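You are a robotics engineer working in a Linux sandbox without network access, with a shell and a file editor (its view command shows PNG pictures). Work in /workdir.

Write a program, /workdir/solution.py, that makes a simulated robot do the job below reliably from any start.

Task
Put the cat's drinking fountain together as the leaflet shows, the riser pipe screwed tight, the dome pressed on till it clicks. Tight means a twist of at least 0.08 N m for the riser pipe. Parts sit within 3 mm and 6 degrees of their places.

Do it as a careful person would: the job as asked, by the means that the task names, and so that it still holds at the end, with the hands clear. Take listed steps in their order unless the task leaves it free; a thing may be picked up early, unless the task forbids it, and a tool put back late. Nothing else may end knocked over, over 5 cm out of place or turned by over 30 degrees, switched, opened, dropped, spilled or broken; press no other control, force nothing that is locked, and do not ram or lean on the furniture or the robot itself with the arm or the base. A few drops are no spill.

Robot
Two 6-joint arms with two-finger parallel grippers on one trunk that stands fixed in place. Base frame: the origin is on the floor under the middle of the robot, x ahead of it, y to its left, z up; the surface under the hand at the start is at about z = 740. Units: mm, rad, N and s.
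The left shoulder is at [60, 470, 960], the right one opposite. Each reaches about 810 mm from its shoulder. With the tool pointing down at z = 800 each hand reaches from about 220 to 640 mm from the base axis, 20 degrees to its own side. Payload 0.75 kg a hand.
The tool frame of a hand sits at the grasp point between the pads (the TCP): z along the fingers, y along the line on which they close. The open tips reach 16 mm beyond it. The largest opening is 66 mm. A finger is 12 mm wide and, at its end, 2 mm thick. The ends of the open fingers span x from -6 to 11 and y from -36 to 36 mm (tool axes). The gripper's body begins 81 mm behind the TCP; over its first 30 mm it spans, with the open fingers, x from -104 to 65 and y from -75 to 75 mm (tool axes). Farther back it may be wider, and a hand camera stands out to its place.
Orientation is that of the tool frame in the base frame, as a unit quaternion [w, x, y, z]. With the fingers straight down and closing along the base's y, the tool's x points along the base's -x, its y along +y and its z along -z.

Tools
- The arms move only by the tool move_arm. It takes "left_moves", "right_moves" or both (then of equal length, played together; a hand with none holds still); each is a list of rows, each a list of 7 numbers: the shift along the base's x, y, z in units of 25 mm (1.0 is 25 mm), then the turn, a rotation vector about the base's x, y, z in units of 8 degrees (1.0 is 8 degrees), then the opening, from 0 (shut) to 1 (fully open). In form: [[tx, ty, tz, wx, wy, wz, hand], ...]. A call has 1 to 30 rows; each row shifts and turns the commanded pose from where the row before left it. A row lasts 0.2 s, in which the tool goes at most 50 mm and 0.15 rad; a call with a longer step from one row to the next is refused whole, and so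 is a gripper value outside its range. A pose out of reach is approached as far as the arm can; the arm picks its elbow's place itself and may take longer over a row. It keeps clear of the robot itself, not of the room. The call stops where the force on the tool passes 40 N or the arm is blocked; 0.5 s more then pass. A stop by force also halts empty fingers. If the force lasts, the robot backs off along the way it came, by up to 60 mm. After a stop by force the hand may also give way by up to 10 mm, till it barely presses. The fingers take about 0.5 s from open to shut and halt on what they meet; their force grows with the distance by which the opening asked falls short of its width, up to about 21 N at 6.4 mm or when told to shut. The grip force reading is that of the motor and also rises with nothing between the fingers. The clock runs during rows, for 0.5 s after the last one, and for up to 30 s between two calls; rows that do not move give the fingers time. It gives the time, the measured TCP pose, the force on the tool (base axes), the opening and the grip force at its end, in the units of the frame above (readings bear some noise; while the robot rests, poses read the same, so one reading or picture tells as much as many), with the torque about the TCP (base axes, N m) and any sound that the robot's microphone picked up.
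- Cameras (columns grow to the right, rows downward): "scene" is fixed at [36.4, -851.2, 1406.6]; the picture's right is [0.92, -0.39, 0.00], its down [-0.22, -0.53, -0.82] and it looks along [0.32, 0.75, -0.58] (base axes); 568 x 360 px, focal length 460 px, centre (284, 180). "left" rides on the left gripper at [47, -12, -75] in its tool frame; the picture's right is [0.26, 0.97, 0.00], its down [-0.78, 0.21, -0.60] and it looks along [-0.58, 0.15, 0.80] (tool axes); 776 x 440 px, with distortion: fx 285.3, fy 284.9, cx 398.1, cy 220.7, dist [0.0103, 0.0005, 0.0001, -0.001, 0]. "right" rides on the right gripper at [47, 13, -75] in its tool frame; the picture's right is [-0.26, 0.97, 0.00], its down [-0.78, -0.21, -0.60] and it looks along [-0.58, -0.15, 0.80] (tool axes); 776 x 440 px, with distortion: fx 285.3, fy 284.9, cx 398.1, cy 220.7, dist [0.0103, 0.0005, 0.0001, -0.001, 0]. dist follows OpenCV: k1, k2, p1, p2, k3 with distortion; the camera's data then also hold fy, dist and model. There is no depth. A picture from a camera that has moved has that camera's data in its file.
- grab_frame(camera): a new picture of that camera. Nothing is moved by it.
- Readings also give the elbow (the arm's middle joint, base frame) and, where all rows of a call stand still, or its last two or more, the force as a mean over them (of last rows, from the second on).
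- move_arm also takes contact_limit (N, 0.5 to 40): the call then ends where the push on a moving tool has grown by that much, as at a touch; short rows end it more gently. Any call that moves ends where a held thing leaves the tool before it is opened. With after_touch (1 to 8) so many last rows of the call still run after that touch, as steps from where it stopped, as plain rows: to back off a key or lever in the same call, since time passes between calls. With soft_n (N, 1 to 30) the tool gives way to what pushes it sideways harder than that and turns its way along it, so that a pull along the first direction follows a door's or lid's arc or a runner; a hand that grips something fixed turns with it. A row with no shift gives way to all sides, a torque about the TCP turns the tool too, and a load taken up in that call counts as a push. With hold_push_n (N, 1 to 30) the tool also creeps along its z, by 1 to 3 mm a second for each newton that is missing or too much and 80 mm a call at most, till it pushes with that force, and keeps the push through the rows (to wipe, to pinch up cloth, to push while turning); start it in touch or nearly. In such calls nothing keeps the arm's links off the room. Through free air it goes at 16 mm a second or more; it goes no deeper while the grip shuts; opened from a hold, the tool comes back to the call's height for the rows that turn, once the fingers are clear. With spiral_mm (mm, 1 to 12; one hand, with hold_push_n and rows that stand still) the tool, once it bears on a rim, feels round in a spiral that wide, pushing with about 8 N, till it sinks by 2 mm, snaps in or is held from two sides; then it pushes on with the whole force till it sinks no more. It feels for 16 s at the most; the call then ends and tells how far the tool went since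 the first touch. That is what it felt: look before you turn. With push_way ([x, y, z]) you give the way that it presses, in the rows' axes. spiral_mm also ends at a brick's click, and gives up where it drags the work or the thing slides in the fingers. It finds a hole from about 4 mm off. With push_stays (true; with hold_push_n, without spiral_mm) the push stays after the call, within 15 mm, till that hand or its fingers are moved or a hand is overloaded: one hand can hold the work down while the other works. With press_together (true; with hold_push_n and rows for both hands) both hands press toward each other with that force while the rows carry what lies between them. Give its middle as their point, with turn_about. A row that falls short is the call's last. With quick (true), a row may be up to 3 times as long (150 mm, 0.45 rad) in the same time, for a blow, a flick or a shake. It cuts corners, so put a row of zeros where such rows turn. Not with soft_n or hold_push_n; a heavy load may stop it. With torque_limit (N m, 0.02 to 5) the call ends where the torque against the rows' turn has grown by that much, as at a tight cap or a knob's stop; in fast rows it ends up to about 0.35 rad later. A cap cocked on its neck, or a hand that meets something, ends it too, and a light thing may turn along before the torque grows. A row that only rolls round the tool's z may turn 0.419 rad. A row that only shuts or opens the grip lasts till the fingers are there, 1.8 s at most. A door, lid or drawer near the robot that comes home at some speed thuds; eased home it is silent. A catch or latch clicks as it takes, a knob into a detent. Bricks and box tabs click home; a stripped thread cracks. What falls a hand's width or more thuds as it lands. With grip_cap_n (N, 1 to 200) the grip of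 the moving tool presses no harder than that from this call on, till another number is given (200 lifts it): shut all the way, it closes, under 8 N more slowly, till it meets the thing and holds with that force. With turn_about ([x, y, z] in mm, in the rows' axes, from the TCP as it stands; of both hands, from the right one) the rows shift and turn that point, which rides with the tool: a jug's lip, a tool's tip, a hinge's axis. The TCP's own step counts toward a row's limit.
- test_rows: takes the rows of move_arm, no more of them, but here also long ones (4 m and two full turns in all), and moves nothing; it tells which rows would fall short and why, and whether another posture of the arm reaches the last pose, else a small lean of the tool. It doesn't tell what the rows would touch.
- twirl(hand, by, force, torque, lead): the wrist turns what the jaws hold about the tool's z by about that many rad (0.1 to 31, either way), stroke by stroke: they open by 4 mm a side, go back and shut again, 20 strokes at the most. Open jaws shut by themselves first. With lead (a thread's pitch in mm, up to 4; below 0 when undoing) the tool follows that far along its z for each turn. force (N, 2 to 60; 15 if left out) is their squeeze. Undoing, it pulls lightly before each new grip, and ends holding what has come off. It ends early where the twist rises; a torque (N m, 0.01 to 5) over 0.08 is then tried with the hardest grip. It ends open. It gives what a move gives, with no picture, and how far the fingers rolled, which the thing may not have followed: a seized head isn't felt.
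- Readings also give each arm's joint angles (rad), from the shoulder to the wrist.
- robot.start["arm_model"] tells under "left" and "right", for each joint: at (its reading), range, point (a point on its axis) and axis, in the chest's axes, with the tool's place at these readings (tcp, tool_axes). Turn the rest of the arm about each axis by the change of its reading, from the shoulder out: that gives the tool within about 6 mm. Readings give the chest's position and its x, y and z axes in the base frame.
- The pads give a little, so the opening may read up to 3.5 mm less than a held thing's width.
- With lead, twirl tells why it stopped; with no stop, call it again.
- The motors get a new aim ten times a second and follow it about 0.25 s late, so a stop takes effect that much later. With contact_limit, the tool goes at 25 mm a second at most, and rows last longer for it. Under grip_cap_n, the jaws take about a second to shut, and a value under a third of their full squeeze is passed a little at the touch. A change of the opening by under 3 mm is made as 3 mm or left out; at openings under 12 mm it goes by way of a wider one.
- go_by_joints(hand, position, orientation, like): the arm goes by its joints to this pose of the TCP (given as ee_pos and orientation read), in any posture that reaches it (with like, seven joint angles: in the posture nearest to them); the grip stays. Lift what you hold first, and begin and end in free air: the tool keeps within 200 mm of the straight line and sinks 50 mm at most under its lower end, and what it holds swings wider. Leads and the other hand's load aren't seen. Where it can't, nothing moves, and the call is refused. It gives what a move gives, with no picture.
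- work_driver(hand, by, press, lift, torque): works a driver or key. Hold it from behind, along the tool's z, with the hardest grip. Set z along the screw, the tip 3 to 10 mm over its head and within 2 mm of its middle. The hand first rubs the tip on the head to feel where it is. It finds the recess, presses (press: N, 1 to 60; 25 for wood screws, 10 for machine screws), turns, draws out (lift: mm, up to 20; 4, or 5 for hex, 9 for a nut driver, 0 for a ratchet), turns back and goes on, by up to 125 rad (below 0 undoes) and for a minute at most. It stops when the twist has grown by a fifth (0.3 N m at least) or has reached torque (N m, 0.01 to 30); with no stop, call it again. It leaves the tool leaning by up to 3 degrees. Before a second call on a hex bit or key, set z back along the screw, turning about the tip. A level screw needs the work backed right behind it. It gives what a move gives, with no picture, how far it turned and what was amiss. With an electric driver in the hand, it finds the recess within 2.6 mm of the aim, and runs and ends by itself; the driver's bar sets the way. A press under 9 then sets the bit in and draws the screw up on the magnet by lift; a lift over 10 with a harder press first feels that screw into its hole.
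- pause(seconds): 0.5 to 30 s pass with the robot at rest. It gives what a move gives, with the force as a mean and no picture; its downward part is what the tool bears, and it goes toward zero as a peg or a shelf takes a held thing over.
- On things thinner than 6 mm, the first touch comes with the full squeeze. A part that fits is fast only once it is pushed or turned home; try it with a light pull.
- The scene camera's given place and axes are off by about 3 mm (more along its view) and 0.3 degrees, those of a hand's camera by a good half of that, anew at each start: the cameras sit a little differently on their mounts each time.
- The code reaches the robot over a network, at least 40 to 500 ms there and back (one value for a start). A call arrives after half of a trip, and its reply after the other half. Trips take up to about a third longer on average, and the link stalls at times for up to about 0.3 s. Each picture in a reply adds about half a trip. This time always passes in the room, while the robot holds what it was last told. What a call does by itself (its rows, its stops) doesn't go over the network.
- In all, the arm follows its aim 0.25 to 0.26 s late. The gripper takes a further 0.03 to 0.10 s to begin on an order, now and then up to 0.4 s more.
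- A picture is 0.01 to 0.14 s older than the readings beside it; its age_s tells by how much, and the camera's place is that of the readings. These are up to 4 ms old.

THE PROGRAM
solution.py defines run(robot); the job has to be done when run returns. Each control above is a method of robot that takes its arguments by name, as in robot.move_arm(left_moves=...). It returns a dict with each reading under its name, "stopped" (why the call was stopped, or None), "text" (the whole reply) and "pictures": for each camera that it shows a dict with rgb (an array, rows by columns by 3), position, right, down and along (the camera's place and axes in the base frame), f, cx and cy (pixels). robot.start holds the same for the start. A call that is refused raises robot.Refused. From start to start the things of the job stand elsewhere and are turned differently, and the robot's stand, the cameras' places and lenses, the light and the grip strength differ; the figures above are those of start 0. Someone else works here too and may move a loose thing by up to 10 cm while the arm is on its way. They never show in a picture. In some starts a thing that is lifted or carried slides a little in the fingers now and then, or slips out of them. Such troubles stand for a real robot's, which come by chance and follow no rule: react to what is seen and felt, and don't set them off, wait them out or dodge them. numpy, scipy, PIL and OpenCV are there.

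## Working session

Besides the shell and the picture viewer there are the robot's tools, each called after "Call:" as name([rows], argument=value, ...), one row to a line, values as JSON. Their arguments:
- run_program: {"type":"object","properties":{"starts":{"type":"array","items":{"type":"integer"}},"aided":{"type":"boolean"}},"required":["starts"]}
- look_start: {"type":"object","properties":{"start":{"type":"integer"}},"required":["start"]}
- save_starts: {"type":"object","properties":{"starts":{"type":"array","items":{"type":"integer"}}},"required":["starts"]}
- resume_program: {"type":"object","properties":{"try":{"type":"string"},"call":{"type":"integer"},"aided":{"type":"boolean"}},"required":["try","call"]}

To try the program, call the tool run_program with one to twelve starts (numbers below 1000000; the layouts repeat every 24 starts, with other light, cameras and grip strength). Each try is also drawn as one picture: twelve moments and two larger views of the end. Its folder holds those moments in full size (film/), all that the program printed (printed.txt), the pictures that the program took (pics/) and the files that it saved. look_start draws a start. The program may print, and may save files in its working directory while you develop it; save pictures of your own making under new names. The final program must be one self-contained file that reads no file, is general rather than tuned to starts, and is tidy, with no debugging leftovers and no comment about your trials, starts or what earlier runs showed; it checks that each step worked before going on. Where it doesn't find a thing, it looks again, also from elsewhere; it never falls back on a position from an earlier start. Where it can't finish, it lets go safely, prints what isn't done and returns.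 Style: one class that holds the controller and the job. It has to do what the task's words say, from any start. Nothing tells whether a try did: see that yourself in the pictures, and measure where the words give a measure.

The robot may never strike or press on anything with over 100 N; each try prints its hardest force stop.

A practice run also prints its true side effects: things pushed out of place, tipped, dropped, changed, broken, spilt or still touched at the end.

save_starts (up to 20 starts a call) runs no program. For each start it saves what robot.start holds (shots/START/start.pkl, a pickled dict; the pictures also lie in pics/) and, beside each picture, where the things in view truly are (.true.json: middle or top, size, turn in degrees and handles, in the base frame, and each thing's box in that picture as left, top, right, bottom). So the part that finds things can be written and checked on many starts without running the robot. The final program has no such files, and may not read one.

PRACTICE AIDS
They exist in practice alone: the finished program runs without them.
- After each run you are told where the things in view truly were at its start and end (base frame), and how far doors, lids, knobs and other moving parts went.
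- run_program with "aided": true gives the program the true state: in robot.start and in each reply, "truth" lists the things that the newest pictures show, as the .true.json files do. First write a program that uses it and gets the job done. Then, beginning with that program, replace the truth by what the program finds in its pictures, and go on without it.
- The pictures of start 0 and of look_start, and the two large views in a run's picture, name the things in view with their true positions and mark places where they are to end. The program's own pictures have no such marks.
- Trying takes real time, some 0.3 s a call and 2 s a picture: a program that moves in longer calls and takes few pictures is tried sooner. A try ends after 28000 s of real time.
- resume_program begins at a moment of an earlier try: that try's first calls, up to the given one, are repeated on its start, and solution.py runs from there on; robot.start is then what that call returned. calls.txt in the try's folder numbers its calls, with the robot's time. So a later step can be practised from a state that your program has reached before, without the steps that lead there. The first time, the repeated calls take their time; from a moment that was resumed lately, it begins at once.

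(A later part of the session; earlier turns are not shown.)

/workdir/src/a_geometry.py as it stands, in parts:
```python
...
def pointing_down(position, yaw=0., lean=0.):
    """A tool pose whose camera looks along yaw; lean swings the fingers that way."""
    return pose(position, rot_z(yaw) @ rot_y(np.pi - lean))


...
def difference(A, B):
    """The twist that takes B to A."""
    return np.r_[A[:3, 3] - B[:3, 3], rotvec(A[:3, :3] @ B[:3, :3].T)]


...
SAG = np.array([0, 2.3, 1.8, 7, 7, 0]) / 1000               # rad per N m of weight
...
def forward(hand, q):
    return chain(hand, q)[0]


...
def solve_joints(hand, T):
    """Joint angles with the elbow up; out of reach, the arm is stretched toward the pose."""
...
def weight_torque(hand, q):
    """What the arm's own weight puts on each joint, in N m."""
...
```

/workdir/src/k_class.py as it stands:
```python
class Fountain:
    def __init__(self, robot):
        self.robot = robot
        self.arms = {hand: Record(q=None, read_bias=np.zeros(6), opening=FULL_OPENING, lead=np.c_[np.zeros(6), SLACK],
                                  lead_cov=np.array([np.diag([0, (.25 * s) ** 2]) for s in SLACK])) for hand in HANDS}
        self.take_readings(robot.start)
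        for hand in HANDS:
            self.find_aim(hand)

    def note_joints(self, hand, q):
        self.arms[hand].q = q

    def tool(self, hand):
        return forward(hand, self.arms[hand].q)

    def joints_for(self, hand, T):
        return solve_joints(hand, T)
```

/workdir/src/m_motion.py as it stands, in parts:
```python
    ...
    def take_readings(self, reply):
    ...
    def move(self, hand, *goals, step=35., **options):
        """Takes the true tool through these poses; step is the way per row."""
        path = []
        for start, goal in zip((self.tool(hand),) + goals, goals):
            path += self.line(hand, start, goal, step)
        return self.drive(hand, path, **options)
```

Call:
run_program(starts=[7], aided=true)

```text
start 7: the program ran to its end; ended at 77 s after 91 calls; force stops 0; side effects: none; picture: runs/009_start7/film.png
truly, at the start (base frame, mm): fountain basin middle [506.0, -53.0, 771.0], turned -100.0 degrees; water pump middle [485.0, 124.0, 764.0], turned -82.0 degrees; foam block middle [308.0, 199.0, 755.0], turned -94.0 degrees; foam block middle [417.0, 107.0, 759.0], turned -84.0 degrees; filter deck middle [603.0, 207.0, 752.0], turned -90.0 degrees; carbon filter middle [452.0, 300.0, 751.0], turned -93.0 degrees; carbon filter middle [452.0, 223.0, 751.0], turned -87.0 degrees; drinking dish middle [600.0, -373.0, 757.0], turned -90.0 degrees; spacer middle [483.0, -403.0, 755.0], turned -90.0 degrees; cascade saucer middle [448.0, -301.0, 753.0], turned -90.0 degrees; riser pipe middle [423.0, -395.0, 791.0], turned -90.0 degrees; bubbler dome middle [445.0, -465.0, 755.0], turned -90.0 degrees; filter tray middle [535.0, 207.0, 745.0], turned -90.0 degrees
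truly, at the end (base frame, mm): fountain basin middle [506.0, -53.0, 771.0], turned -100.0 degrees; water pump middle [485.0, 124.0, 764.0], turned -82.0 degrees; foam block middle [308.0, 199.0, 755.0], turned -94.0 degrees; foam block middle [417.0, 107.0, 759.0], turned -84.0 degrees; filter deck middle [603.0, 207.0, 752.0], turned -90.0 degrees; carbon filter middle [452.0, 300.0, 751.0], turned -93.0 degrees; carbon filter middle [452.0, 223.0, 751.0], turned -87.0 degrees; drinking dish middle [600.0, -373.0, 757.0], turned -90.0 degrees; spacer middle [483.0, -403.0, 755.0], turned -90.0 degrees; cascade saucer middle [448.0, -301.0, 753.0], turned -90.0 degrees; riser pipe middle [423.0, -395.0, 791.0], turned -90.0 degrees; bubbler dome middle [445.0, -465.0, 755.0], turned -90.0 degrees; filter tray middle [535.0, 207.0, 745.0], turned -90.0 degrees; dish tray middle [535.0, -373.0, 749.0], turned -90.0 degrees
```

```bash
cd /workdir; cat > t1.py <<'E'
import pickle
exec(open('src/a_geometry.py').read())
np.set_printoptions(precision=1,suppress=True,linewidth=200)
L=pickle.load(open('runs/009_start7/log.pkl','rb')); h='right'
c0=solve_joints(h,L[0]['aim']); q0=L[0]['q']
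for l in L:
    r=l['reply']; qr=np.array(r[h+'_joint angles'])[[0,1,3,4,5,6]]
    print(l['tag'],'c',(solve_joints(h,l['aim'])-c0)*1000,'q',((qr-q0)*1000).round(),'p',np.array(r[h+'_ee_pos']),r[h+'_wrist_torque'])
E
python3 t1.py
```

```text
start c [0. 0. 0. 0. 0. 0.] q [-0.  0.  0. -0.  0.  0.] p [312.  -22.1 868.4] [1.46, -0.1, -0.35]
hold c [0. 0. 0. 0. 0. 0.] q [-0.  1.  0. -0.  0.  0.] p [312.2 -22.  868.2] [1.32, -0.11, -0.35]
hold c [0. 0. 0. 0. 0. 0.] q [-0.  1. -2. -0.  0. -2.] p [312.2 -22.  868. ] [1.26, -0.1, -0.38]
4 c [ 0.  0.  0. -0.  2. -0.] q [-0.  1. -2. -0.  0. -2.] p [312.3 -21.9 867.9] [1.12, -0.14, -0.29]
4 c [ 0.  0.  0.  0.  4. -0.] q [-0.  1. -2. -0.  0. -2.] p [312.  -22.  867.7] [1.09, -0.1, -0.28]
4 c [ 0.  0.  0.  0.  6. -0.] q [-0.  3. -4. -0.  7. -2.] p [311.5 -22.6 868. ] [1.17, -0.22, -0.23]
4 c [0. 0. 0. 0. 8. 0.] q [-0.  3. -4. -0.  7. -2.] p [311.4 -22.7 868. ] [1.01, 0.0, -0.27]
4 c [ 0.  0.  0.  0. 10. -0.] q [ 1.  3. -4. -0.  7. -2.] p [311.4 -22.7 867.9] [0.98, -0.01, -0.26]
4 c [0. 0. 0. 0. 8. 0.] q [ 1.  3. -4. -0.  7. -2.] p [311.3 -22.7 867.8] [1.17, -0.05, -0.25]
4 c [ 0.  0.  0.  0.  6. -0.] q [ 1.  3. -4. -0.  7. -2.] p [311.3 -22.7 867.7] [1.19, -0.08, -0.3]
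4 c [ 0.  0.  0.  0.  4. -0.] q [ 1.  5. -6. -0.  9. -2.] p [311.3 -22.5 867.7] [1.52, -0.16, -0.26]
4 c [ 0.  0.  0. -0.  2. -0.] q [  1.   8. -13.  -0.  14.  -2.] p [312.  -21.8 867.6] [1.62, -0.14, -0.26]
4 c [0. 0. 0. 0. 0. 0.] q [ -0.   8. -11.  -0.   3.  -2.] p [312.8 -20.8 866.8] [1.33, -0.03, -0.3]
4 c [ 0.  0.  0. -0. -2. -0.] q [-0.  8. -9. -0.  2. -2.] p [312.8 -20.7 866.6] [1.15, -0.01, -0.3]
4 c [ 0.  0.  0.  0. -4. -0.] q [-0.  8. -9. -0.  2. -2.] p [312.9 -20.7 866.5] [1.14, -0.07, -0.27]
4 c [ 0.  0.  0.  0. -6.  0.] q [-0. 10. -9. -0.  2. -2.] p [312.8 -20.8 866.5] [1.24, -0.15, -0.19]
4 c [ 0.  0.  0.  0. -4. -0.] q [ -0.  10. -11.  -0.   3.  -2.] p [312.7 -20.8 866.5] [1.44, -0.25, -0.19]
4 c [ 0.  0.  0. -0. -2. -0.] q [ -0.  10. -11.  -0.   3.  -2.] p [312.8 -20.6 866.4] [1.13, -0.02, -0.23]
4 c [0. 0. 0. 0. 0. 0.] q [ -0.  10. -11.  -0.   0.  -2.] p [312.6 -20.4 865.8] [1.36, -0.17, -0.23]
3 c [ 0.  0.  0.  2.  0. -0.] q [-0. 10. -9. -0.  0. -2.] p [312.6 -20.5 865.7] [1.16, -0.05, -0.23]
3 c [ 0.  0.  0.  4.  0. -0.] q [-0. 10. -9. -0.  0. -2.] p [312.6 -20.5 865.6] [1.13, -0.05, -0.26]
3 c [0. 0. 0. 6. 0. 0.] q [-0. 10. -9. -0.  0. -2.] p [312.6 -20.5 865.6] [1.1, -0.08, -0.23]
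3 c [0. 0. 0. 8. 0. 0.] q [-0. 10. -9. -0. -2. -2.] p [312.6 -20.5 865.4] [1.15, -0.04, -0.27]
3 c [ 0.  0.  0. 10.  0. -0.] q [-0. 10. -9.  7.  0. -2.] p [311.6 -19.9 865.7] [1.26, -0.14, -0.3]
3 c [0. 0. 0. 8. 0. 0.] q [-0. 10. -9.  7.  0. -2.] p [311.5 -20.  865.6] [1.19, -0.14, -0.31]
3 c [0. 0. 0. 6. 0. 0.] q [-0. 10. -9.  7.  0. -2.] p [311.4 -20.  865.6] [1.22, -0.12, -0.29]
3 c [ 0.  0.  0.  4.  0. -0.] q [-0. 10. -9.  9.  0. -2.] p [311.4 -20.  865.6] [1.19, -0.13, -0.33]
3 c [ 0.  0.  0.  2.  0. -0.] q [-0. 10. -9.  2.  0. -2.] p [312.4 -20.4 865.4] [1.15, 0.04, -0.31]
3 c [0. 0. 0. 0. 0. 0.] q [-0. 10. -9.  2.  0. -4.] p [312.4 -20.5 865.3] [1.12, 0.03, -0.38]
3 c [ 0.  0.  0. -2.  0. -0.] q [-0. 10. -7.  2.  0. -4.] p [312.4 -20.5 865.3] [1.15, 0.06, -0.35]
3 c [ 0.  0.  0. -4.  0. -0.] q [-0. 10. -7.  2. -2. -4.] p [312.5 -20.4 865.1] [1.19, 0.08, -0.36]
3 c [ 0.  0.  0. -6.  0.  0.] q [-0. 10. -7.  2. -2. -4.] p [312.5 -20.4 865. ] [1.18, 0.04, -0.33]
3 c [ 0.  0.  0. -4.  0. -0.] q [ 1. 10. -7.  2. -2. -4.] p [312.4 -20.5 865. ] [1.25, 0.02, -0.36]
3 c [ 0.  0.  0. -2.  0. -0.] q [ 1. 10. -7.  2. -2. -4.] p [312.4 -20.5 864.9] [1.21, 0.01, -0.35]
3 c [0. 0. 0. 0. 0. 0.] q [ 1. 10. -6.  2. -2. -4.] p [312.4 -20.6 864.9] [1.23, 0.01, -0.37]
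0 c [ 3.  0.  0. -0.  0.  0.] q [ 1. 10. -6.  2. -2. -4.] p [312.3 -20.7 864.9] [1.35, -0.13, -0.29]
0 c [ 6.  0.  0. -0.  0. -0.] q [ 1. 10. -6.  2.  0. -4.] p [312.1 -20.9 865. ] [1.24, 0.02, -0.22]
0 c [ 9.  0. -0.  0.  0. -0.] q [ 1. 10. -7.  2.  0. -2.] p [312.1 -20.9 865. ] [1.27, -0.03, -0.3]
0 c [12.  0.  0. -0. -0.  0.] q [ 1. 10. -6.  2.  0. -2.] p [311.8 -21.1 865. ] [1.25, 0.06, -0.43]
0 c [15.  0.  0. -0. -0.  0.] q [ 1. 10. -6.  2.  2. -2.] p [311.6 -21.2 865. ] [1.36, 0.0, -0.39]
0 c [12.  0.  0. -0. -0.  0.] q [ 1. 10. -7.  2.  2. -2.] p [311.5 -21.3 865. ] [1.25, 0.03, -0.44]
0 c [ 9.  0. -0.  0.  0. -0.] q [ 1. 10. -7.  2.  3. -4.] p [311.5 -21.4 865.1] [1.27, 0.07, -0.5]
0 c [ 6.  0.  0. -0.  0. -0.] q [ 1. 10. -7.  2.  3. -4.] p [311.4 -21.5 865.1] [1.28, -0.08, -0.36]
0 c [ 3.  0.  0. -0.  0.  0.] q [ 1. 10. -7.  2.  5. -4.] p [311.5 -21.6 865.2] [1.22, -0.09, -0.36]
0 c [0. 0. 0. 0. 0. 0.] q [ 1. 10. -6.  2.  2. -4.] p [311.7 -21.2 864.9] [1.14, 0.04, -0.29]
0 c [-3.  0.  0.  0.  0. -0.] q [ 1. 10. -6.  2. -3. -4.] p [311.9 -21.  864.5] [1.21, -0.11, -0.3]
0 c [-6.  0. -0.  0.  0.  0.] q [ 1. 10. -4.  2. -3. -4.] p [311.9 -21.1 864.4] [1.1, -0.04, -0.32]
0 c [-9.  0.  0.  0. -0. -0.] q [ 1. 10. -4.  2. -2. -4.] p [311.9 -21.1 864.4] [1.32, -0.25, -0.17]
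0 c [-6.  0. -0.  0.  0.  0.] q [ 1. 10. -6.  2.  0. -4.] p [311.8 -21.4 864.6] [1.11, -0.21, -0.16]
0 c [-3.  0.  0.  0.  0. -0.] q [ 1. 10. -6.  2.  2. -4.] p [311.6 -21.6 864.6] [1.19, -0.15, -0.29]
0 c [0. 0. 0. 0. 0. 0.] q [ 1. 10. -7.  2.  5. -6.] p [311.4 -21.9 864.8] [1.12, -0.09, -0.23]
2 c [ 0.  0.  5.  0.  0. -0.] q [ 1. 10. -7.  2.  3. -6.] p [311.4 -21.8 864.8] [0.98, 0.05, -0.3]
2 c [ 0. -0. 10.  0.  0.  0.] q [ 1. 10. -6.  2.  3. -6.] p [311.4 -21.9 864.7] [1.49, -0.21, -0.24]
2 c [ 0.  0. 15.  0. -0.  0.] q [ 1. 10. -6.  2.  0. -6.] p [311.5 -21.6 864.4] [1.43, -0.09, -0.28]
2 c [ 0. -0. 20. -0. -0. -0.] q [ 1. 10. -4.  2. -2. -6.] p [311.5 -21.6 864.2] [1.49, -0.16, -0.26]
2 c [ 0.  0. 25.  0. -0. -0.] q [14. 12. 19.  2.  0. -7.] p [302.8 -24.8 857.2] [0.08, 0.1, -0.11]
2 c [ 0. -0. 20. -0. -0. -0.] q [15. 14. 21.  2.  2. -9.] p [301.1 -25.  855.7] [0.22, 0.03, -0.12]
2 c [ 0.  0. 15.  0. -0.  0.] q [15. 15. 15.  2.  9. -9.] p [300.9 -25.2 855.9] [0.55, 0.04, -0.16]
2 c [ 0. -0. 10.  0.  0.  0.] q [15. 17. 12. -2.  7. -9.] p [302.2 -24.7 856.1] [0.49, 0.15, -0.15]
2 c [ 0.  0.  5.  0.  0. -0.] q [15. 20.  5. -3. 14. -9.] p [302.7 -24.2 856.3] [0.54, 0.04, -0.17]
2 c [0. 0. 0. 0. 0. 0.] q [14. 22.  3. -2. 12. -9.] p [303.4 -23.5 856.3] [0.38, 0.03, -0.19]
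2 c [ 0.  0. -5.  0. -0.  0.] q [14. 22.  3. -2. 12. -9.] p [303.8 -23.5 856.4] [0.38, 0.13, -0.1]
2 c [  0.   0. -10.   0.  -0.   0.] q [ 14.  22.   0.  -0.  10. -11.] p [304.  -22.7 857. ] [0.11, 0.04, -0.18]
2 c [  0.   0. -15.   0.   0.  -0.] q [ 14.  22.   0.  -2.   9. -11.] p [304.3 -22.4 857. ] [0.19, 0.2, -0.14]
2 c [  0.   0. -10.   0.  -0.   0.] q [ 14.  22.   0.  -3.   7. -11.] p [305.2 -22.1 856.7] [0.53, 0.05, -0.08]
2 c [ 0.  0. -5.  0. -0.  0.] q [ 14.  22.   0.  -3.   5. -11.] p [305.4 -22.1 856.7] [0.59, -0.03, -0.16]
2 c [0. 0. 0. 0. 0. 0.] q [ 14.  24.  -2.  -3.   9. -11.] p [305.1 -22.2 857. ] [0.33, 0.0, -0.14]
5 c [0. 0. 0. 0. 0. 3.] q [ 14.  24.  -2.  -3.   7. -11.] p [305.2 -22.  856.9] [0.46, 0.02, -0.15]
5 c [0. 0. 0. 0. 0. 6.] q [14. 22. -2. -2.  5. -9.] p [305.1 -21.7 856.8] [0.39, -0.11, 0.07]
5 c [0. 0. 0. 0. 0. 9.] q [14. 22.  0. -0.  5. -9.] p [305.1 -21.5 856.9] [0.44, -0.01, 0.03]
5 c [ 0.  0.  0.  0.  0. 12.] q [14. 22.  0. -0.  3. -7.] p [305.1 -21.5 856.9] [0.56, -0.13, -0.01]
5 c [ 0.  0.  0.  0.  0. 15.] q [14. 22.  0. -0.  5. -7.] p [305.1 -21.5 857. ] [0.57, -0.1, -0.05]
5 c [ 0.  0.  0.  0.  0. 12.] q [14. 22. -2. -0.  5. -7.] p [305.1 -21.4 857. ] [0.49, -0.06, -0.03]
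5 c [0. 0. 0. 0. 0. 9.] q [14. 22. -2. -0.  5. -7.] p [305.1 -21.4 857. ] [0.47, -0.05, 0.0]
5 c [0. 0. 0. 0. 0. 6.] q [14. 22.  0. -0.  5. -7.] p [305.1 -21.4 857. ] [0.42, -0.02, -0.04]
5 c [0. 0. 0. 0. 0. 3.] q [14. 22.  0. -0.  3. -7.] p [305.1 -21.4 857.1] [0.42, -0.01, -0.03]
5 c [0. 0. 0. 0. 0. 0.] q [14. 22.  0.  2.  3. -7.] p [305.  -21.3 857. ] [0.34, 0.04, -0.12]
5 c [ 0.  0.  0.  0.  0. -3.] q [14. 22. -2. -2.  9. -9.] p [305.  -22.1 857.4] [0.5, -0.06, -0.17]
5 c [ 0.  0.  0.  0.  0. -6.] q [14. 22. -2. -3.  9. -9.] p [305.1 -22.2 857.4] [0.53, 0.04, -0.17]
5 c [ 0.  0.  0.  0.  0. -9.] q [ 14.  22.  -2.  -2.   9. -11.] p [305.1 -22.1 857.5] [0.42, -0.02, -0.22]
5 c [ 0.  0.  0.  0.  0. -6.] q [ 12.  22.  -2.  -2.   9. -11.] p [305.1 -22.  857.5] [0.4, 0.05, -0.28]
5 c [ 0.  0.  0.  0.  0. -3.] q [ 12.  22.  -2.  -2.   9. -13.] p [305.2 -22.  857.5] [0.44, 0.03, -0.22]
5 c [0. 0. 0. 0. 0. 0.] q [ 12.  22.  -2.  -0.   7. -13.] p [305.2 -21.7 857.3] [0.48, 0.02, -0.15]
jump c [ 0.  0.  0. 20. 20. -0.] q [ 14.  22.  -2.  17.  21. -13.] p [300.7 -22.5 857.1] [0.29, -0.08, -0.01]
hold c [ 0.  0.  0. 20. 20. -0.] q [ 14.  22.  -2.  17.  23. -13.] p [300.6 -22.5 857.2] [0.41, -0.07, -0.03]
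jump c [0. 0. 0. 0. 0. 0.] q [ 14.  22.  -2.   3.  17. -11.] p [302.7 -22.9 857.2] [-0.06, 0.15, -0.03]
hold c [0. 0. 0. 0. 0. 0.] q [ 14.  22.  -2.  -0.  14. -11.] p [303.7 -22.7 856.9] [0.24, 0.26, -0.13]
jump c [ 0.  0.  0. 20. 20. -0.] q [14. 24. -2. 16. 21. -7.] p [300.2 -22.3 857.2] [0.29, -0.02, -0.07]
hold c [ 0.  0.  0. 20. 20. -0.] q [14. 22. -2. 16. 24. -7.] p [299.8 -22.6 857.3] [0.39, -0.04, -0.2]
jump c [0. 0. 0. 0. 0. 0.] q [15. 24. -2.  5. 19. -9.] p [302.2 -23.  857. ] [0.11, 0.14, -0.14]
hold c [0. 0. 0. 0. 0. 0.] q [15. 24. -2.  2. 16. -9.] p [303.2 -22.9 856.8] [0.15, 0.24, -0.17]
```

View /workdir/runs/009_start7/film.png

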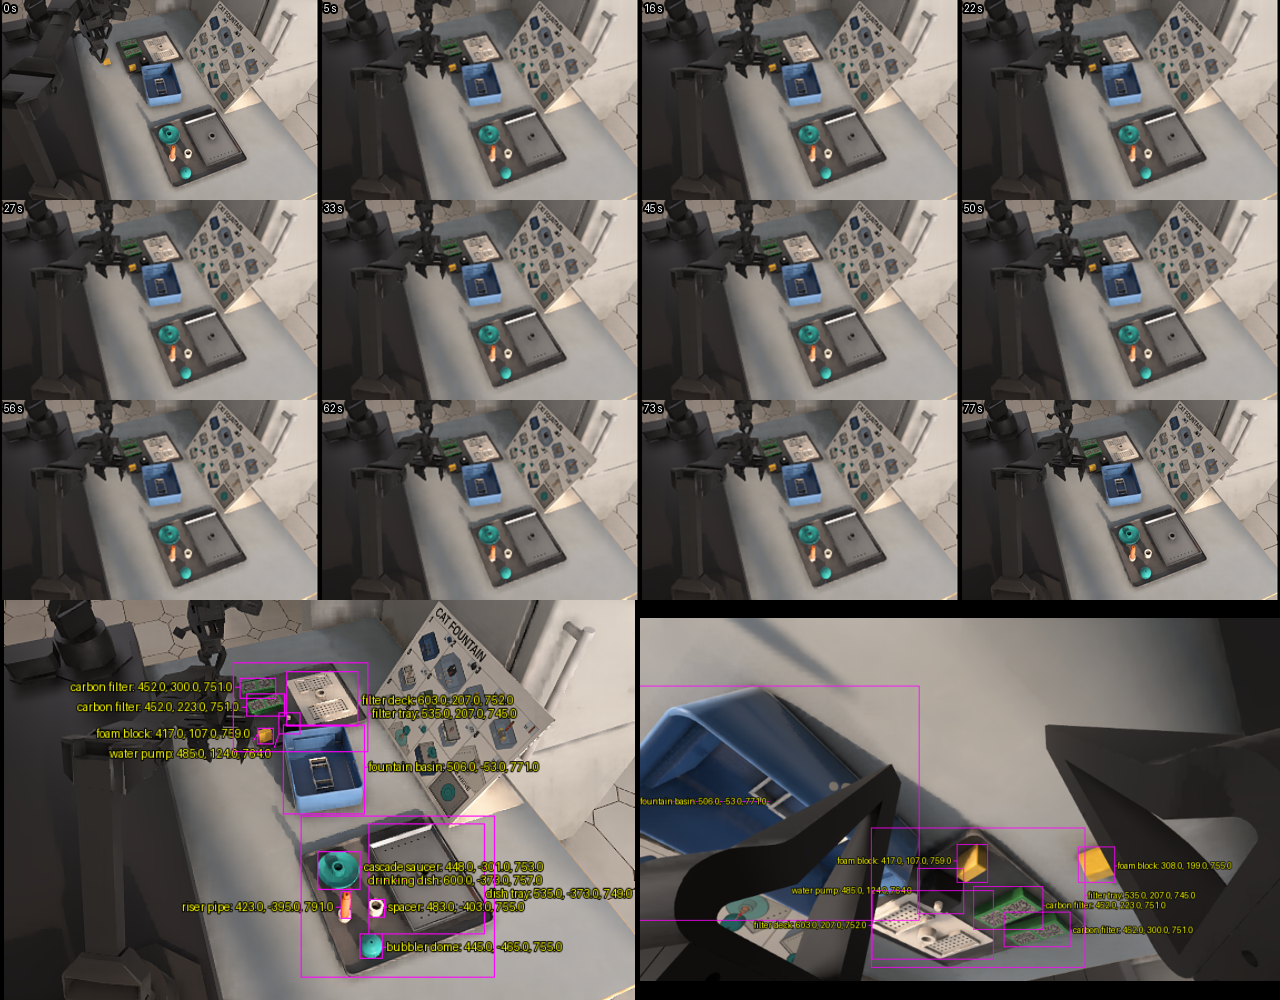

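```bash
cd /workdir; cat > dev1.py <<'E'

import pickle, time
np.set_printoptions(precision=1,suppress=True,linewidth=200)
def run(robot):
    f=Fountain(robot); log=[]; t0=time.time(); h='right'; a=f.arms[h]
    f.move('left',pointing_down((300,380,1000),0,0))
    f.move(h,pointing_down((300,-20,860),1.,0))
    def rec(tag):
        log.append(dict(tag=tag,aim=a.aim.copy(),q=a.q.copy(),reply={k:v for k,v in f.reply.items() if k!='pictures'}))
    def cmd(*cs):
        rows=[]
        for c in cs:
            T=forward(h,c); tw=difference(T,a.aim); a.aim=T; rows.append([*(tw[:3]/25),*(np.degrees(tw[3:])/8),1])
        f.take_readings(robot.move_arm(right_moves=rows))
    c=a.q-SAG*weight_torque(h,a.q); cmd(c); rec('start')
    for k in range(2): cmd(c); rec('hold')
    for j,st in ((4,1.5),(5,2)):
        for s in [1]*14:
            c[j]+=s*st/1000; cmd(c); rec(j)
    e=np.eye(6)/1000
    for j,st in ((4,1.5),(3,1.5),(0,1.5)):
        for s in [1]*8+[-1]*10:
            c[j]+=s*st/1000; cmd(c+e[1]*8,c); rec('w%d'%j)
    pickle.dump(log,open('log.pkl','wb'))
E
cat src/a_geometry.py src/k_class.py src/m_motion.py dev1.py > solution.py
```

```text
(no output)
```

Call:
run_program(starts=[7], aided=true)

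```text
start 7: the program ran to its end; ended at 86 s after 87 calls; force stops 0; side effects: none; picture: runs/010_start7/film.png
truly, at the start (base frame, mm): fountain basin middle [506.0, -53.0, 771.0], turned -100.0 degrees; water pump middle [485.0, 124.0, 764.0], turned -82.0 degrees; foam block middle [308.0, 199.0, 755.0], turned -94.0 degrees; foam block middle [417.0, 107.0, 759.0], turned -84.0 degrees; filter deck middle [603.0, 207.0, 752.0], turned -90.0 degrees; carbon filter middle [452.0, 300.0, 751.0], turned -93.0 degrees; carbon filter middle [452.0, 223.0, 751.0], turned -87.0 degrees; drinking dish middle [600.0, -373.0, 757.0], turned -90.0 degrees; spacer middle [483.0, -403.0, 755.0], turned -90.0 degrees; cascade saucer middle [448.0, -301.0, 753.0], turned -90.0 degrees; riser pipe middle [423.0, -395.0, 791.0], turned -90.0 degrees; bubbler dome middle [445.0, -465.0, 755.0], turned -90.0 degrees; filter tray middle [535.0, 207.0, 745.0], turned -90.0 degrees
truly, at the end (base frame, mm): fountain basin middle [506.0, -53.0, 771.0], turned -100.0 degrees; water pump middle [485.0, 124.0, 764.0], turned -82.0 degrees; foam block middle [308.0, 199.0, 755.0], turned -94.0 degrees; foam block middle [417.0, 107.0, 759.0], turned -84.0 degrees; filter deck middle [603.0, 207.0, 752.0], turned -90.0 degrees; carbon filter middle [452.0, 300.0, 751.0], turned -93.0 degrees; carbon filter middle [452.0, 223.0, 751.0], turned -87.0 degrees; drinking dish middle [600.0, -373.0, 757.0], turned -90.0 degrees; spacer middle [483.0, -403.0, 755.0], turned -90.0 degrees; cascade saucer middle [448.0, -301.0, 753.0], turned -90.0 degrees; riser pipe middle [423.0, -395.0, 791.0], turned -90.0 degrees; bubbler dome middle [445.0, -465.0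, 755.0], turned -90.0 degrees; filter tray middle [535.0, 207.0, 745.0], turned -90.0 degrees; dish tray middle [535.0, -373.0, 749.0], turned -90.0 degrees
```

```bash
cd /workdir; sed -i 's/009_/010_/' t1.py; python3 t1.py
```

```text
start c [0. 0. 0. 0. 0. 0.] q [-1. -0.  1. -0.  1.  0.] p [300.6 -18.1 861.2] [0.01, -0.09, 0.02]
hold c [0. 0. 0. 0. 0. 0.] q [-1. -0.  1. -0.  1.  0.] p [300.6 -18.1 861.2] [0.01, -0.07, -0.05]
hold c [0. 0. 0. 0. 0. 0.] q [-1. -0.  1. -0.  1.  0.] p [300.6 -18.1 861.2] [-0.02, -0.1, -0.03]
4 c [ 0.   0.   0.  -0.   1.5  0. ] q [-1. -0.  1. -0.  1.  0.] p [300.6 -18.1 861.3] [-0.1, -0.05, 0.0]
4 c [ 0.  0.  0. -0.  3. -0.] q [-1. -0.  6. -0. -4.  0.] p [300.3 -18.9 859.8] [-0.06, -0.02, -0.01]
4 c [0.  0.  0.  0.  4.5 0. ] q [-1. -0.  6. -0. -4.  0.] p [300.2 -19.  859.7] [-0.02, -0.06, 0.01]
4 c [ 0.  0.  0. -0.  6.  0.] q [-1. -0.  6. -0. -3.  0.] p [300.1 -19.2 859.7] [0.02, -0.1, -0.01]
4 c [0.  0.  0.  0.  7.5 0. ] q [-1. -0.  6. -0. -4.  0.] p [300.2 -19.2 859.8] [-0.06, -0.02, -0.01]
4 c [ 0.  0.  0. -0.  9.  0.] q [-1. -0.  6. -0. -4.  0.] p [300.1 -19.2 859.8] [-0.06, 0.01, 0.04]
4 c [ 0.   0.   0.   0.  10.5  0. ] q [-1. -1.  6.  3.  3.  0.] p [299.2 -20.1 859.9] [0.04, -0.07, -0.01]
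4 c [ 0.  0.  0. -0. 12. -0.] q [-1. -1.  6.  3.  3.  0.] p [299.2 -20.1 860. ] [-0.01, -0.08, -0.04]
4 c [ 0.   0.   0.  -0.  13.5  0. ] q [-1. -1.  6. -0.  8.  0.] p [299.2 -21.2 860. ] [0.1, 0.01, -0.02]
4 c [-0.  0. -0. -0. 15. -0.] q [-1. -1.  6. -0.  8.  0.] p [299.3 -21.2 860.1] [0.09, 0.02, 0.05]
4 c [ 0.   0.   0.  -0.  16.5  0. ] q [-1. -1.  6. -0.  8.  0.] p [299.3 -21.2 860.1] [0.1, 0.03, 0.03]
4 c [ 0.  0.  0. -0. 18. -0.] q [-1. -1.  6. -0. 11.  0.] p [299.  -21.6 860.2] [0.06, 0.01, 0.03]
4 c [ 0.   0.   0.  -0.  19.5 -0. ] q [-1. -1.  6. -0.  8.  0.] p [299.4 -20.9 860.3] [-0.03, 0.08, 0.01]
4 c [ 0.  0.  0. -0. 21.  0.] q [-1. -1.  6.  2. 15.  0.] p [298.3 -22.2 860.5] [0.06, -0.06, -0.04]
5 c [ 0.  0.  0. -0. 21.  2.] q [-1. -1.  6.  3. 15.  0.] p [298.3 -22.1 860.5] [0.01, -0.08, -0.09]
5 c [ 0.  0.  0. -0. 21.  4.] q [-1. -1.  6.  3. 15.  0.] p [298.4 -22.1 860.6] [-0.07, -0.01, -0.01]
5 c [ 0.  0.  0. -0. 21.  6.] q [-1. -1.  6.  3. 15.  0.] p [298.4 -22.1 860.6] [-0.08, -0.01, -0.04]
5 c [ 0.  0.  0. -0. 21.  8.] q [-1. -1.  6. -0. 20.  5.] p [298.3 -23.1 860.7] [0.08, 0.02, 0.05]
5 c [ 0.  0.  0. -0. 21. 10.] q [-1. -1.  6. -0. 20.  5.] p [298.4 -23.  860.8] [0.07, 0.01, 0.04]
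5 c [ 0.  0.  0. -0. 21. 12.] q [-1. -1.  6. -0. 20.  5.] p [298.5 -22.9 860.9] [0.09, 0.05, 0.04]
5 c [ 0.  0.  0. -0. 21. 14.] q [-1. -1.  4. -0. 20.  5.] p [298.5 -22.9 861. ] [0.07, 0.02, 0.02]
5 c [ 0.  0.  0. -0. 21. 16.] q [-1. -1.  4. -2. 18. 12.] p [299.1 -22.6 861.1] [-0.03, 0.09, 0.03]
5 c [ 0.  0.  0. -0. 21. 18.] q [-1. -1.  4. -2. 18. 12.] p [299.1 -22.6 861.2] [-0.05, 0.09, 0.05]
5 c [ 0.  0.  0. -0. 21. 20.] q [-1. -1.  4. -2. 17. 12.] p [299.2 -22.5 861.2] [-0.02, 0.07, 0.05]
5 c [ 0.  0.  0. -0. 21. 22.] q [-1. -1.  4. -2. 17. 12.] p [299.2 -22.5 861.2] [-0.05, 0.1, 0.06]
5 c [ 0.  0.  0. -0. 21. 24.] q [-1. -1.  4.  2. 13. 12.] p [299.  -21.7 861.2] [-0.08, 0.0, 0.1]
5 c [ 0.  0.  0. -0. 21. 26.] q [-1. -3.  6. -2. 17. 19.] p [299.2 -22.5 861.4] [0.08, 0.0, 0.07]
5 c [ 0.  0.  0. -0. 21. 28.] q [-1. -3.  6. -2. 17. 19.] p [299.2 -22.5 861.5] [0.06, -0.01, 0.04]
w4 c [ 0.   0.   0.  -0.  22.5 28. ] q [-1. -3.  6. -0. 20. 23.] p [298.4 -22.6 861.3] [0.04, -0.07, 0.08]
w4 c [ 0.  0.  0.  0. 24. 28.] q [-1. -3.  6.  2. 22. 23.] p [298.1 -23.1 861.4] [0.03, -0.08, 0.1]
w4 c [ 0.   0.   0.  -0.  25.5 28. ] q [-1. -3.  4. -2. 27. 23.] p [298.2 -24.5 861.5] [0.1, 0.03, 0.0]
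w4 c [ 0.  0.  0. -0. 27. 28.] q [-1. -3.  4. -2. 25. 23.] p [298.6 -23.4 861.7] [0.06, 0.02, 0.06]
w4 c [ 0.   0.   0.  -0.  28.5 28. ] q [-1. -3.  8. -2. 22. 23.] p [298.6 -23.8 860.6] [0.07, 0.03, -0.01]
w4 c [ 0.  0.  0. -0. 30. 28.] q [-1. -3. 11. -2. 18. 23.] p [298.3 -24.6 859.7] [0.1, 0.02, 0.05]
w4 c [ 0.   0.   0.  -0.  31.5 28. ] q [-1. -3. 11. -0. 24. 21.] p [297.3 -25.2 859.7] [0.05, -0.1, -0.03]
w4 c [ 0.  0.  0. -0. 33. 28.] q [-1. -3. 11. -0. 25. 21.] p [297.2 -25.5 859.8] [0.01, -0.08, -0.03]
w4 c [ 0.   0.   0.  -0.  31.5 28. ] q [-1. -3. 11. -0. 25. 21.] p [297.3 -25.3 859.9] [0.03, -0.07, -0.02]
w4 c [ 0.  0.  0. -0. 30. 28.] q [-1. -3. 11. -0. 27. 21.] p [297.3 -25.4 860. ] [0.02, -0.08, -0.02]
w4 c [ 0.   0.   0.  -0.  28.5 28. ] q [-1. -3. 10. -0. 29. 21.] p [297.2 -25.6 860.2] [0.02, -0.08, -0.02]
w4 c [ 0.  0.  0. -0. 27. 28.] q [-1. -3. 17. -2. 15. 21.] p [297.8 -24.8 858.5] [0.01, 0.09, 0.0]
w4 c [ 0.   0.   0.  -0.  25.5 28. ] q [-1. -3. 18. -2. 17. 21.] p [297.4 -26.  857.9] [0.1, 0.06, 0.0]
w4 c [ 0.  0.  0.  0. 24. 28.] q [-1. -3. 18. -2. 17. 21.] p [297.4 -25.9 858.1] [0.05, 0.03, 0.03]
w4 c [ 0.   0.   0.  -0.  22.5 28. ] q [-1. -3. 10. -2. 24. 21.] p [297.9 -24.7 860.8] [0.06, 0.03, 0.05]
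w4 c [ 0.  0.  0. -0. 21. 28.] q [-1. -3.  8. -2. 22. 21.] p [298.2 -24.2 861. ] [0.07, 0.01, 0.01]
w4 c [ 0.   0.   0.  -0.  19.5 28. ] q [-1. -3.  8. -2. 20. 23.] p [298.3 -23.7 861.3] [0.11, 0.01, 0.05]
w4 c [ 0.  0.  0. -0. 18. 28.] q [-1. -3.  8. -3. 15. 23.] p [299.3 -22.9 861.3] [0.01, 0.07, 0.01]
w3 c [ 0.   0.   0.   1.5 18.  28. ] q [-1. -3.  8. -2. 17. 23.] p [298.8 -23.1 861.4] [0.04, -0.09, 0.06]
w3 c [ 0.  0.  0.  3. 18. 28.] q [-1. -3.  8. -2. 22. 24.] p [298.4 -23.4 861.6] [0.03, -0.05, 0.06]
w3 c [ 0.   0.   0.   4.5 18.  28. ] q [-1. -3.  6. -2. 20. 24.] p [298.6 -23.2 861.6] [0.04, -0.07, 0.1]
w3 c [ 0.  0.  0.  6. 18. 28.] q [-1. -3.  6. -0. 17. 26.] p [298.7 -22.3 861.7] [-0.08, 0.01, 0.01]
w3 c [ 0.   0.   0.   7.5 18.  28. ] q [-1. -3.  8.  5. 17. 26.] p [297.7 -22.  861.5] [-0.06, -0.04, -0.03]
w3 c [ 0.  0.  0.  9. 18. 28.] q [-1. -3.  8.  7. 15. 26.] p [297.5 -21.8 861.2] [-0.06, 0.06, -0.01]
w3 c [ 0.   0.   0.  10.5 18.  28. ] q [-1. -3. 11.  9. 13. 26.] p [296.9 -22.2 860.3] [0.05, -0.08, 0.05]
w3 c [ 0.  0.  0. 12. 18. 28.] q [-1. -3. 11.  9. 15. 26.] p [296.7 -22.5 860.4] [0.02, -0.06, 0.0]
w3 c [ 0.   0.   0.  10.5 18.  28. ] q [-1. -3. 10.  9. 17. 26.] p [296.7 -22.5 860.8] [0.04, -0.07, -0.02]
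w3 c [ 0.  0.  0.  9. 18. 28.] q [-1. -3. 10.  9. 13. 26.] p [297.1 -21.9 860.8] [0.02, -0.06, -0.02]
w3 c [ 0.   0.   0.   7.5 18.  28. ] q [-1. -5. 13.  5. 17. 26.] p [297.  -23.5 860.2] [0.07, 0.02, -0.01]
w3 c [ 0.  0.  0.  6. 18. 28.] q [-1. -5. 13.  5. 17. 26.] p [297.  -23.6 860.3] [0.02, 0.0, -0.01]
w3 c [ 0.   0.   0.   4.5 18.  28. ] q [-1. -5. 13.  2.  8. 26.] p [298.6 -22.9 859.7] [-0.03, 0.08, 0.05]
w3 c [ 0.  0.  0.  3. 18. 28.] q [-1. -5. 17.  2.  8. 26.] p [297.7 -23.2 859.4] [0.01, 0.07, 0.05]
w3 c [ 0.   0.   0.   1.5 18.  28. ] q [-1. -5. 17. -2. 15. 28.] p [297.8 -24.7 859.7] [0.09, 0.03, 0.04]
w3 c [ 0.  0.  0. -0. 18. 28.] q [-1. -5. 17. -2. 13. 28.] p [297.9 -24.4 859.8] [0.09, 0.03, -0.05]
w3 c [ 0.   0.   0.  -1.5 18.  28. ] q [-1. -5. 17. -2. 13. 28.] p [298.  -24.3 859.8] [0.07, -0.01, 0.0]
w3 c [ 0.  0.  0. -3. 18. 28.] q [-1. -5. 17. -2. 11. 28.] p [298.2 -24.  859.7] [0.05, 0.0, -0.05]
w0 c [ 1.5  0.  -0.  -3.  18.  28. ] q [-1. -5. 17. -2. 11. 28.] p [298.2 -24.  859.8] [0.09, -0.01, -0.02]
w0 c [ 3.  0. -0. -3. 18. 28.] q [-1. -5. 17. -5.  6. 26.] p [299.1 -23.8 859.4] [0.01, 0.02, -0.11]
w0 c [ 4.5  0.   0.  -3.  18.  28. ] q [-1. -5. 22. -5.  8. 26.] p [298.2 -25.2 858.4] [0.1, 0.0, -0.11]
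w0 c [ 6.  0.  0. -3. 18. 28.] q [ 5. -7. 24. -5.  3. 26.] p [296.8 -24.  857.9] [0.09, 0.04, 0.01]
w0 c [ 7.5  0.   0.  -3.  18.  28. ] q [ 5. -7. 24. -5.  6. 26.] p [296.2 -24.7 857.8] [0.09, 0.0, -0.01]
w0 c [ 9.  0.  0. -3. 18. 28.] q [ 6. -7. 24. -5.  8. 26.] p [295.4 -24.5 858.2] [0.08, 0.03, 0.03]
w0 c [10.5  0.  -0.  -3.  18.  28. ] q [ 6. -7. 24. -5.  3. 28.] p [295.4 -23.3 858.1] [0.06, 0.02, 0.05]
w0 c [12.  0.  0. -3. 18. 28.] q [10. -7. 22. -7. 13. 28.] p [294.  -24.2 858.8] [-0.04, 0.09, 0.0]
w0 c [10.5  0.  -0.  -3.  18.  28. ] q [10. -7. 22. -7.  8. 28.] p [294.4 -23.  858.9] [0.07, 0.03, -0.06]
w0 c [ 9.  0.  0. -3. 18. 28.] q [10. -7. 22. -5. 10. 28.] p [293.9 -22.9 859. ] [0.0, -0.05, 0.0]
w0 c [ 7.5  0.   0.  -3.  18.  28. ] q [10. -7. 22. -5.  6. 28.] p [294.  -22.5 858.8] [0.03, -0.09, -0.02]
w0 c [ 6.  0.  0. -3. 18. 28.] q [10. -7. 24. -5.  8. 26.] p [294.  -22.9 858.8] [-0.08, -0.01, -0.04]
w0 c [ 4.5  0.   0.  -3.  18.  28. ] q [10. -7. 24. -9.  8. 30.] p [294.4 -23.4 858.8] [-0.04, 0.1, 0.01]
w0 c [ 3.  0. -0. -3. 18. 28.] q [ 6. -7. 24. -5.  6. 30.] p [295.5 -23.5 858.9] [-0.05, 0.0, 0.0]
w0 c [ 1.5  0.  -0.  -3.  18.  28. ] q [ 6. -8. 24. -5.  6. 28.] p [295.4 -23.6 859. ] [-0.1, -0.03, -0.06]
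w0 c [ 0.  0.  0. -3. 18. 28.] q [ 6. -8. 24. -5. 11. 30.] p [295.3 -24.9 859.2] [-0.09, -0.03, 0.0]
w0 c [-1.5  0.   0.  -3.  18.  28. ] q [ 5. -8. 24. -7. 10. 30.] p [295.8 -24.8 859.3] [0.08, 0.0, -0.06]
w0 c [-3.  0.  0. -3. 18. 28.] q [ 5. -8. 24. -7.  8. 30.] p [296.2 -24.7 859.1] [0.05, 0.04, -0.08]
```

```bash
cd /workdir; sed -n '5,12p' runs/010_start7/calls.txt | cut -c1-400; cat > dev1.py <<'E'

import pickle, time
np.set_printoptions(precision=1,suppress=True,linewidth=200)
def run(robot):
    f=Fountain(robot); log=[]; t0=time.time(); h='right'; a=f.arms[h]
    f.move('left',pointing_down((300,380,1000),0,0))
    f.move(h,pointing_down((300,-20,860),1.,0))
    def go(tag,*ds):
        rows=[[*(np.array(d[:3])/25),*(np.degrees(np.array(d[3:] or (0,0,0))/1000)/8),1] for d in ds]
        r=robot.move_arm(right_moves=rows); print(tag,ds[-1],len(ds),np.array(r[h+'_ee_pos']),(np.array(r[h+'_joint angles'])[[0,1,3,4,5,6]]*1000).round(),r[h+'_contact_force'],r[h+'_wrist_torque'],r['clock'])
    for k in range(6): go('a',(25,0,0)); go('a',(-25,0,0))
    for k in range(3): go('b',*[(2.5,0,0)]*10); go('b',*[(-2.5,0,0)]*10)
    for k in range(3): go('c',*[(0,0,0)]*8)
    for k in range(16): go('d',(-.5,0,0))
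    go('e',(0,0,-15))
    for k in range(12): go('e',(0,0,-.5))
    for k in range(4): go('f',(0,0,0,0,0,60)); go('f',(0,0,0,0,0,-60))
E
cat src/a_geometry.py src/k_class.py src/m_motion.py dev1.py > solution.py
```

```text
5 8.1 s move_arm
6 8.9 s move_arm
7 9.7 s move_arm
8 10.5 s move_arm
9 11.3 s move_arm
10 12.1 s move_arm
11 13.0 s move_arm
12 13.8 s move_arm
```

Call:
run_program(starts=[7], aided=true)

```text
start 7: the program ran to its end; ended at 68 s after 60 calls; force stops 0; side effects: none; picture: runs/011_start7/film.png
truly, at the start (base frame, mm): fountain basin middle [506.0, -53.0, 771.0], turned -100.0 degrees; water pump middle [485.0, 124.0, 764.0], turned -82.0 degrees; foam block middle [308.0, 199.0, 755.0], turned -94.0 degrees; foam block middle [417.0, 107.0, 759.0], turned -84.0 degrees; filter deck middle [603.0, 207.0, 752.0], turned -90.0 degrees; carbon filter middle [452.0, 300.0, 751.0], turned -93.0 degrees; carbon filter middle [452.0, 223.0, 751.0], turned -87.0 degrees; drinking dish middle [600.0, -373.0, 757.0], turned -90.0 degrees; spacer middle [483.0, -403.0, 755.0], turned -90.0 degrees; cascade saucer middle [448.0, -301.0, 753.0], turned -90.0 degrees; riser pipe middle [423.0, -395.0, 791.0], turned -90.0 degrees; bubbler dome middle [445.0, -465.0, 755.0], turned -90.0 degrees; filter tray middle [535.0, 207.0, 745.0], turned -90.0 degrees
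truly, at the end (base frame, mm): fountain basin middle [506.0, -53.0, 771.0], turned -100.0 degrees; water pump middle [485.0, 124.0, 764.0], turned -82.0 degrees; foam block middle [308.0, 199.0, 755.0], turned -94.0 degrees; foam block middle [417.0, 107.0, 759.0], turned -84.0 degrees; filter deck middle [603.0, 207.0, 752.0], turned -90.0 degrees; carbon filter middle [452.0, 300.0, 751.0], turned -93.0 degrees; carbon filter middle [452.0, 223.0, 751.0], turned -87.0 degrees; drinking dish middle [600.0, -373.0, 757.0], turned -90.0 degrees; spacer middle [483.0, -403.0, 755.0], turned -90.0 degrees; cascade saucer middle [448.0, -301.0, 753.0], turned -90.0 degrees; riser pipe middle [423.0, -395.0, 791.0], turned -90.0 degrees; bubbler dome middle [445.0, -465.0, 755.0], turned -90.0 degrees; filter tray middle [535.0, 207.0, 745.0], turned -90.0 degrees; dish tray middle [535.0, -373.0, 749.0], turned -90.0 degrees
1 [294.6 -16.6 846.8] [1093.  663. 1295.    2. 1178.   80.] [1.7, 3.2, 0.7] [-0.07, -0.01, 0.0] 51.6
e (0, 0, -0.5) 1 [294.4 -16.8 845.7] [1093.  663. 1299.    2. 1173.   80.] [1.4, 2.9, 1.6] [-0.07, 0.02, 0.01] 52.4
e (0, 0, -0.5) 1 [294.4 -16.8 845.5] [1093.  663. 1299.    2. 1173.   80.] [1.8, 4.0, 1.4] [-0.05, 0.04, -0.03] 53.2
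e (0, 0, -0.5) 1 [293.9 -17.3 844.6] [1093.  663. 1302.    2. 1171.   80.] [2.5, 2.9, 1.4] [-0.06, 0.06, 0.02] 54.0
e (0, 0, -0.5) 1 [293.9 -17.2 844.5] [1093.  663. 1302.    2. 1171.   80.] [-1.3, -1.5, 1.3] [-0.03, 0.03, 0.07] 54.8
e (0, 0, -0.5) 1 [294.4 -16.3 844.5] [1093.  663. 1302.    2. 1166.   80.] [1.6, 1.3, 1.5] [-0.06, 0.07, 0.07] 55.6
e (0, 0, -0.5) 1 [294.3 -16.4 844.4] [1094.  663. 1304.    2. 1166.   80.] [2.2, 2.0, 1.9] [-0.04, 0.04, 0.07] 56.5
e (0, 0, -0.5) 1 [294.2 -16.4 844. ] [1094.  663. 1304.    2. 1164.   80.] [1.1, 2.1, 1.0] [-0.04, 0.05, 0.01] 57.3
e (0, 0, -0.5) 1 [294.1 -16.6 843.8] [1094.  663. 1304.    2. 1164.   80.] [-1.2, -2.6, 1.2] [0.02, 0.03, 0.06] 58.1
e (0, 0, -0.5) 1 [294.1 -16.5 843.5] [1094.  665. 1304.    2. 1164.   80.] [-1.0, -1.3, 1.2] [-0.07, 0.0, -0.01] 58.9
e (0, 0, -0.5) 1 [294.1 -16.6 843. ] [1094.  665. 1304.    2. 1162.   80.] [-0.1, -2.7, 1.1] [-0.04, 0.03, 0.03] 59.7
e (0, 0, -0.5) 1 [294.  -16.6 842.9] [1094.  665. 1304.    2. 1162.   80.] [-0.9, -1.9, 1.6] [-0.08, 0.03, 0.02] 60.5
e (0, 0, -0.5) 1 [294.1 -16.5 842.6] [1094.  665. 1304.    2. 1162.   80.] [-1.4, -1.6, 1.2] [-0.05, 0.03, 0.04] 61.4
f (0, 0, 0, 0, 0, 60) 1 [294.1 -15.8 842.1] [1094.  667. 1306.    2. 1157.   30.] [0.6, 1.9, 1.9] [-0.08, 0.02, -0.01] 62.2
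f (0, 0, 0, 0, 0, -60) 1 [294.2 -15.6 841.9] [1094.  667. 1307.    2. 1155.   79.] [1.4, 1.7, 1.3] [-0.07, 0.01, 0.05] 63.0
f (0, 0, 0, 0, 0, 60) 1 [294.5 -15.7 841.3] [1094.  667. 1309.    0. 1150.   28.] [0.3, 1.8, 2.2] [-0.05, -0.02, -0.02] 63.8
f (0, 0, 0, 0, 0, -60) 1 [294.1 -15.8 840.9] [1094.  667. 1309.    2. 1154.   73.] [1.5, 2.0, 2.0] [-0.07, -0.05, 0.04] 64.6
f (0, 0, 0, 0, 0, 60) 1 [293.8 -15.6 840.8] [1094.  667. 1309.    3. 1152.   26.] [0.7, 0.6, 1.8] [-0.06, -0.01, -0.01] 65.4
f (0, 0, 0, 0, 0, -60) 1 [294.7 -16.1 840.5] [1094.  667. 1311.   -2. 1148.   86.] [2.5, 1.5, 1.4] [-0.04, 0.06, 0.02] 66.3
f (0, 0, 0, 0, 0, 60) 1 [294.4 -15.8 840.3] [1094.  667. 1311.    0. 1148.   30.] [1.0, 0.8, 1.5] [-0.08, 0.0, -0.04] 67.1
f (0, 0, 0, 0, 0, -60) 1 [294.3 -15.9 840.2] [1094.  667. 1311.    0. 1148.   80.] [1.2, 1.5, 1.2] [-0.05, -0.02, 0.06] 67.9
```

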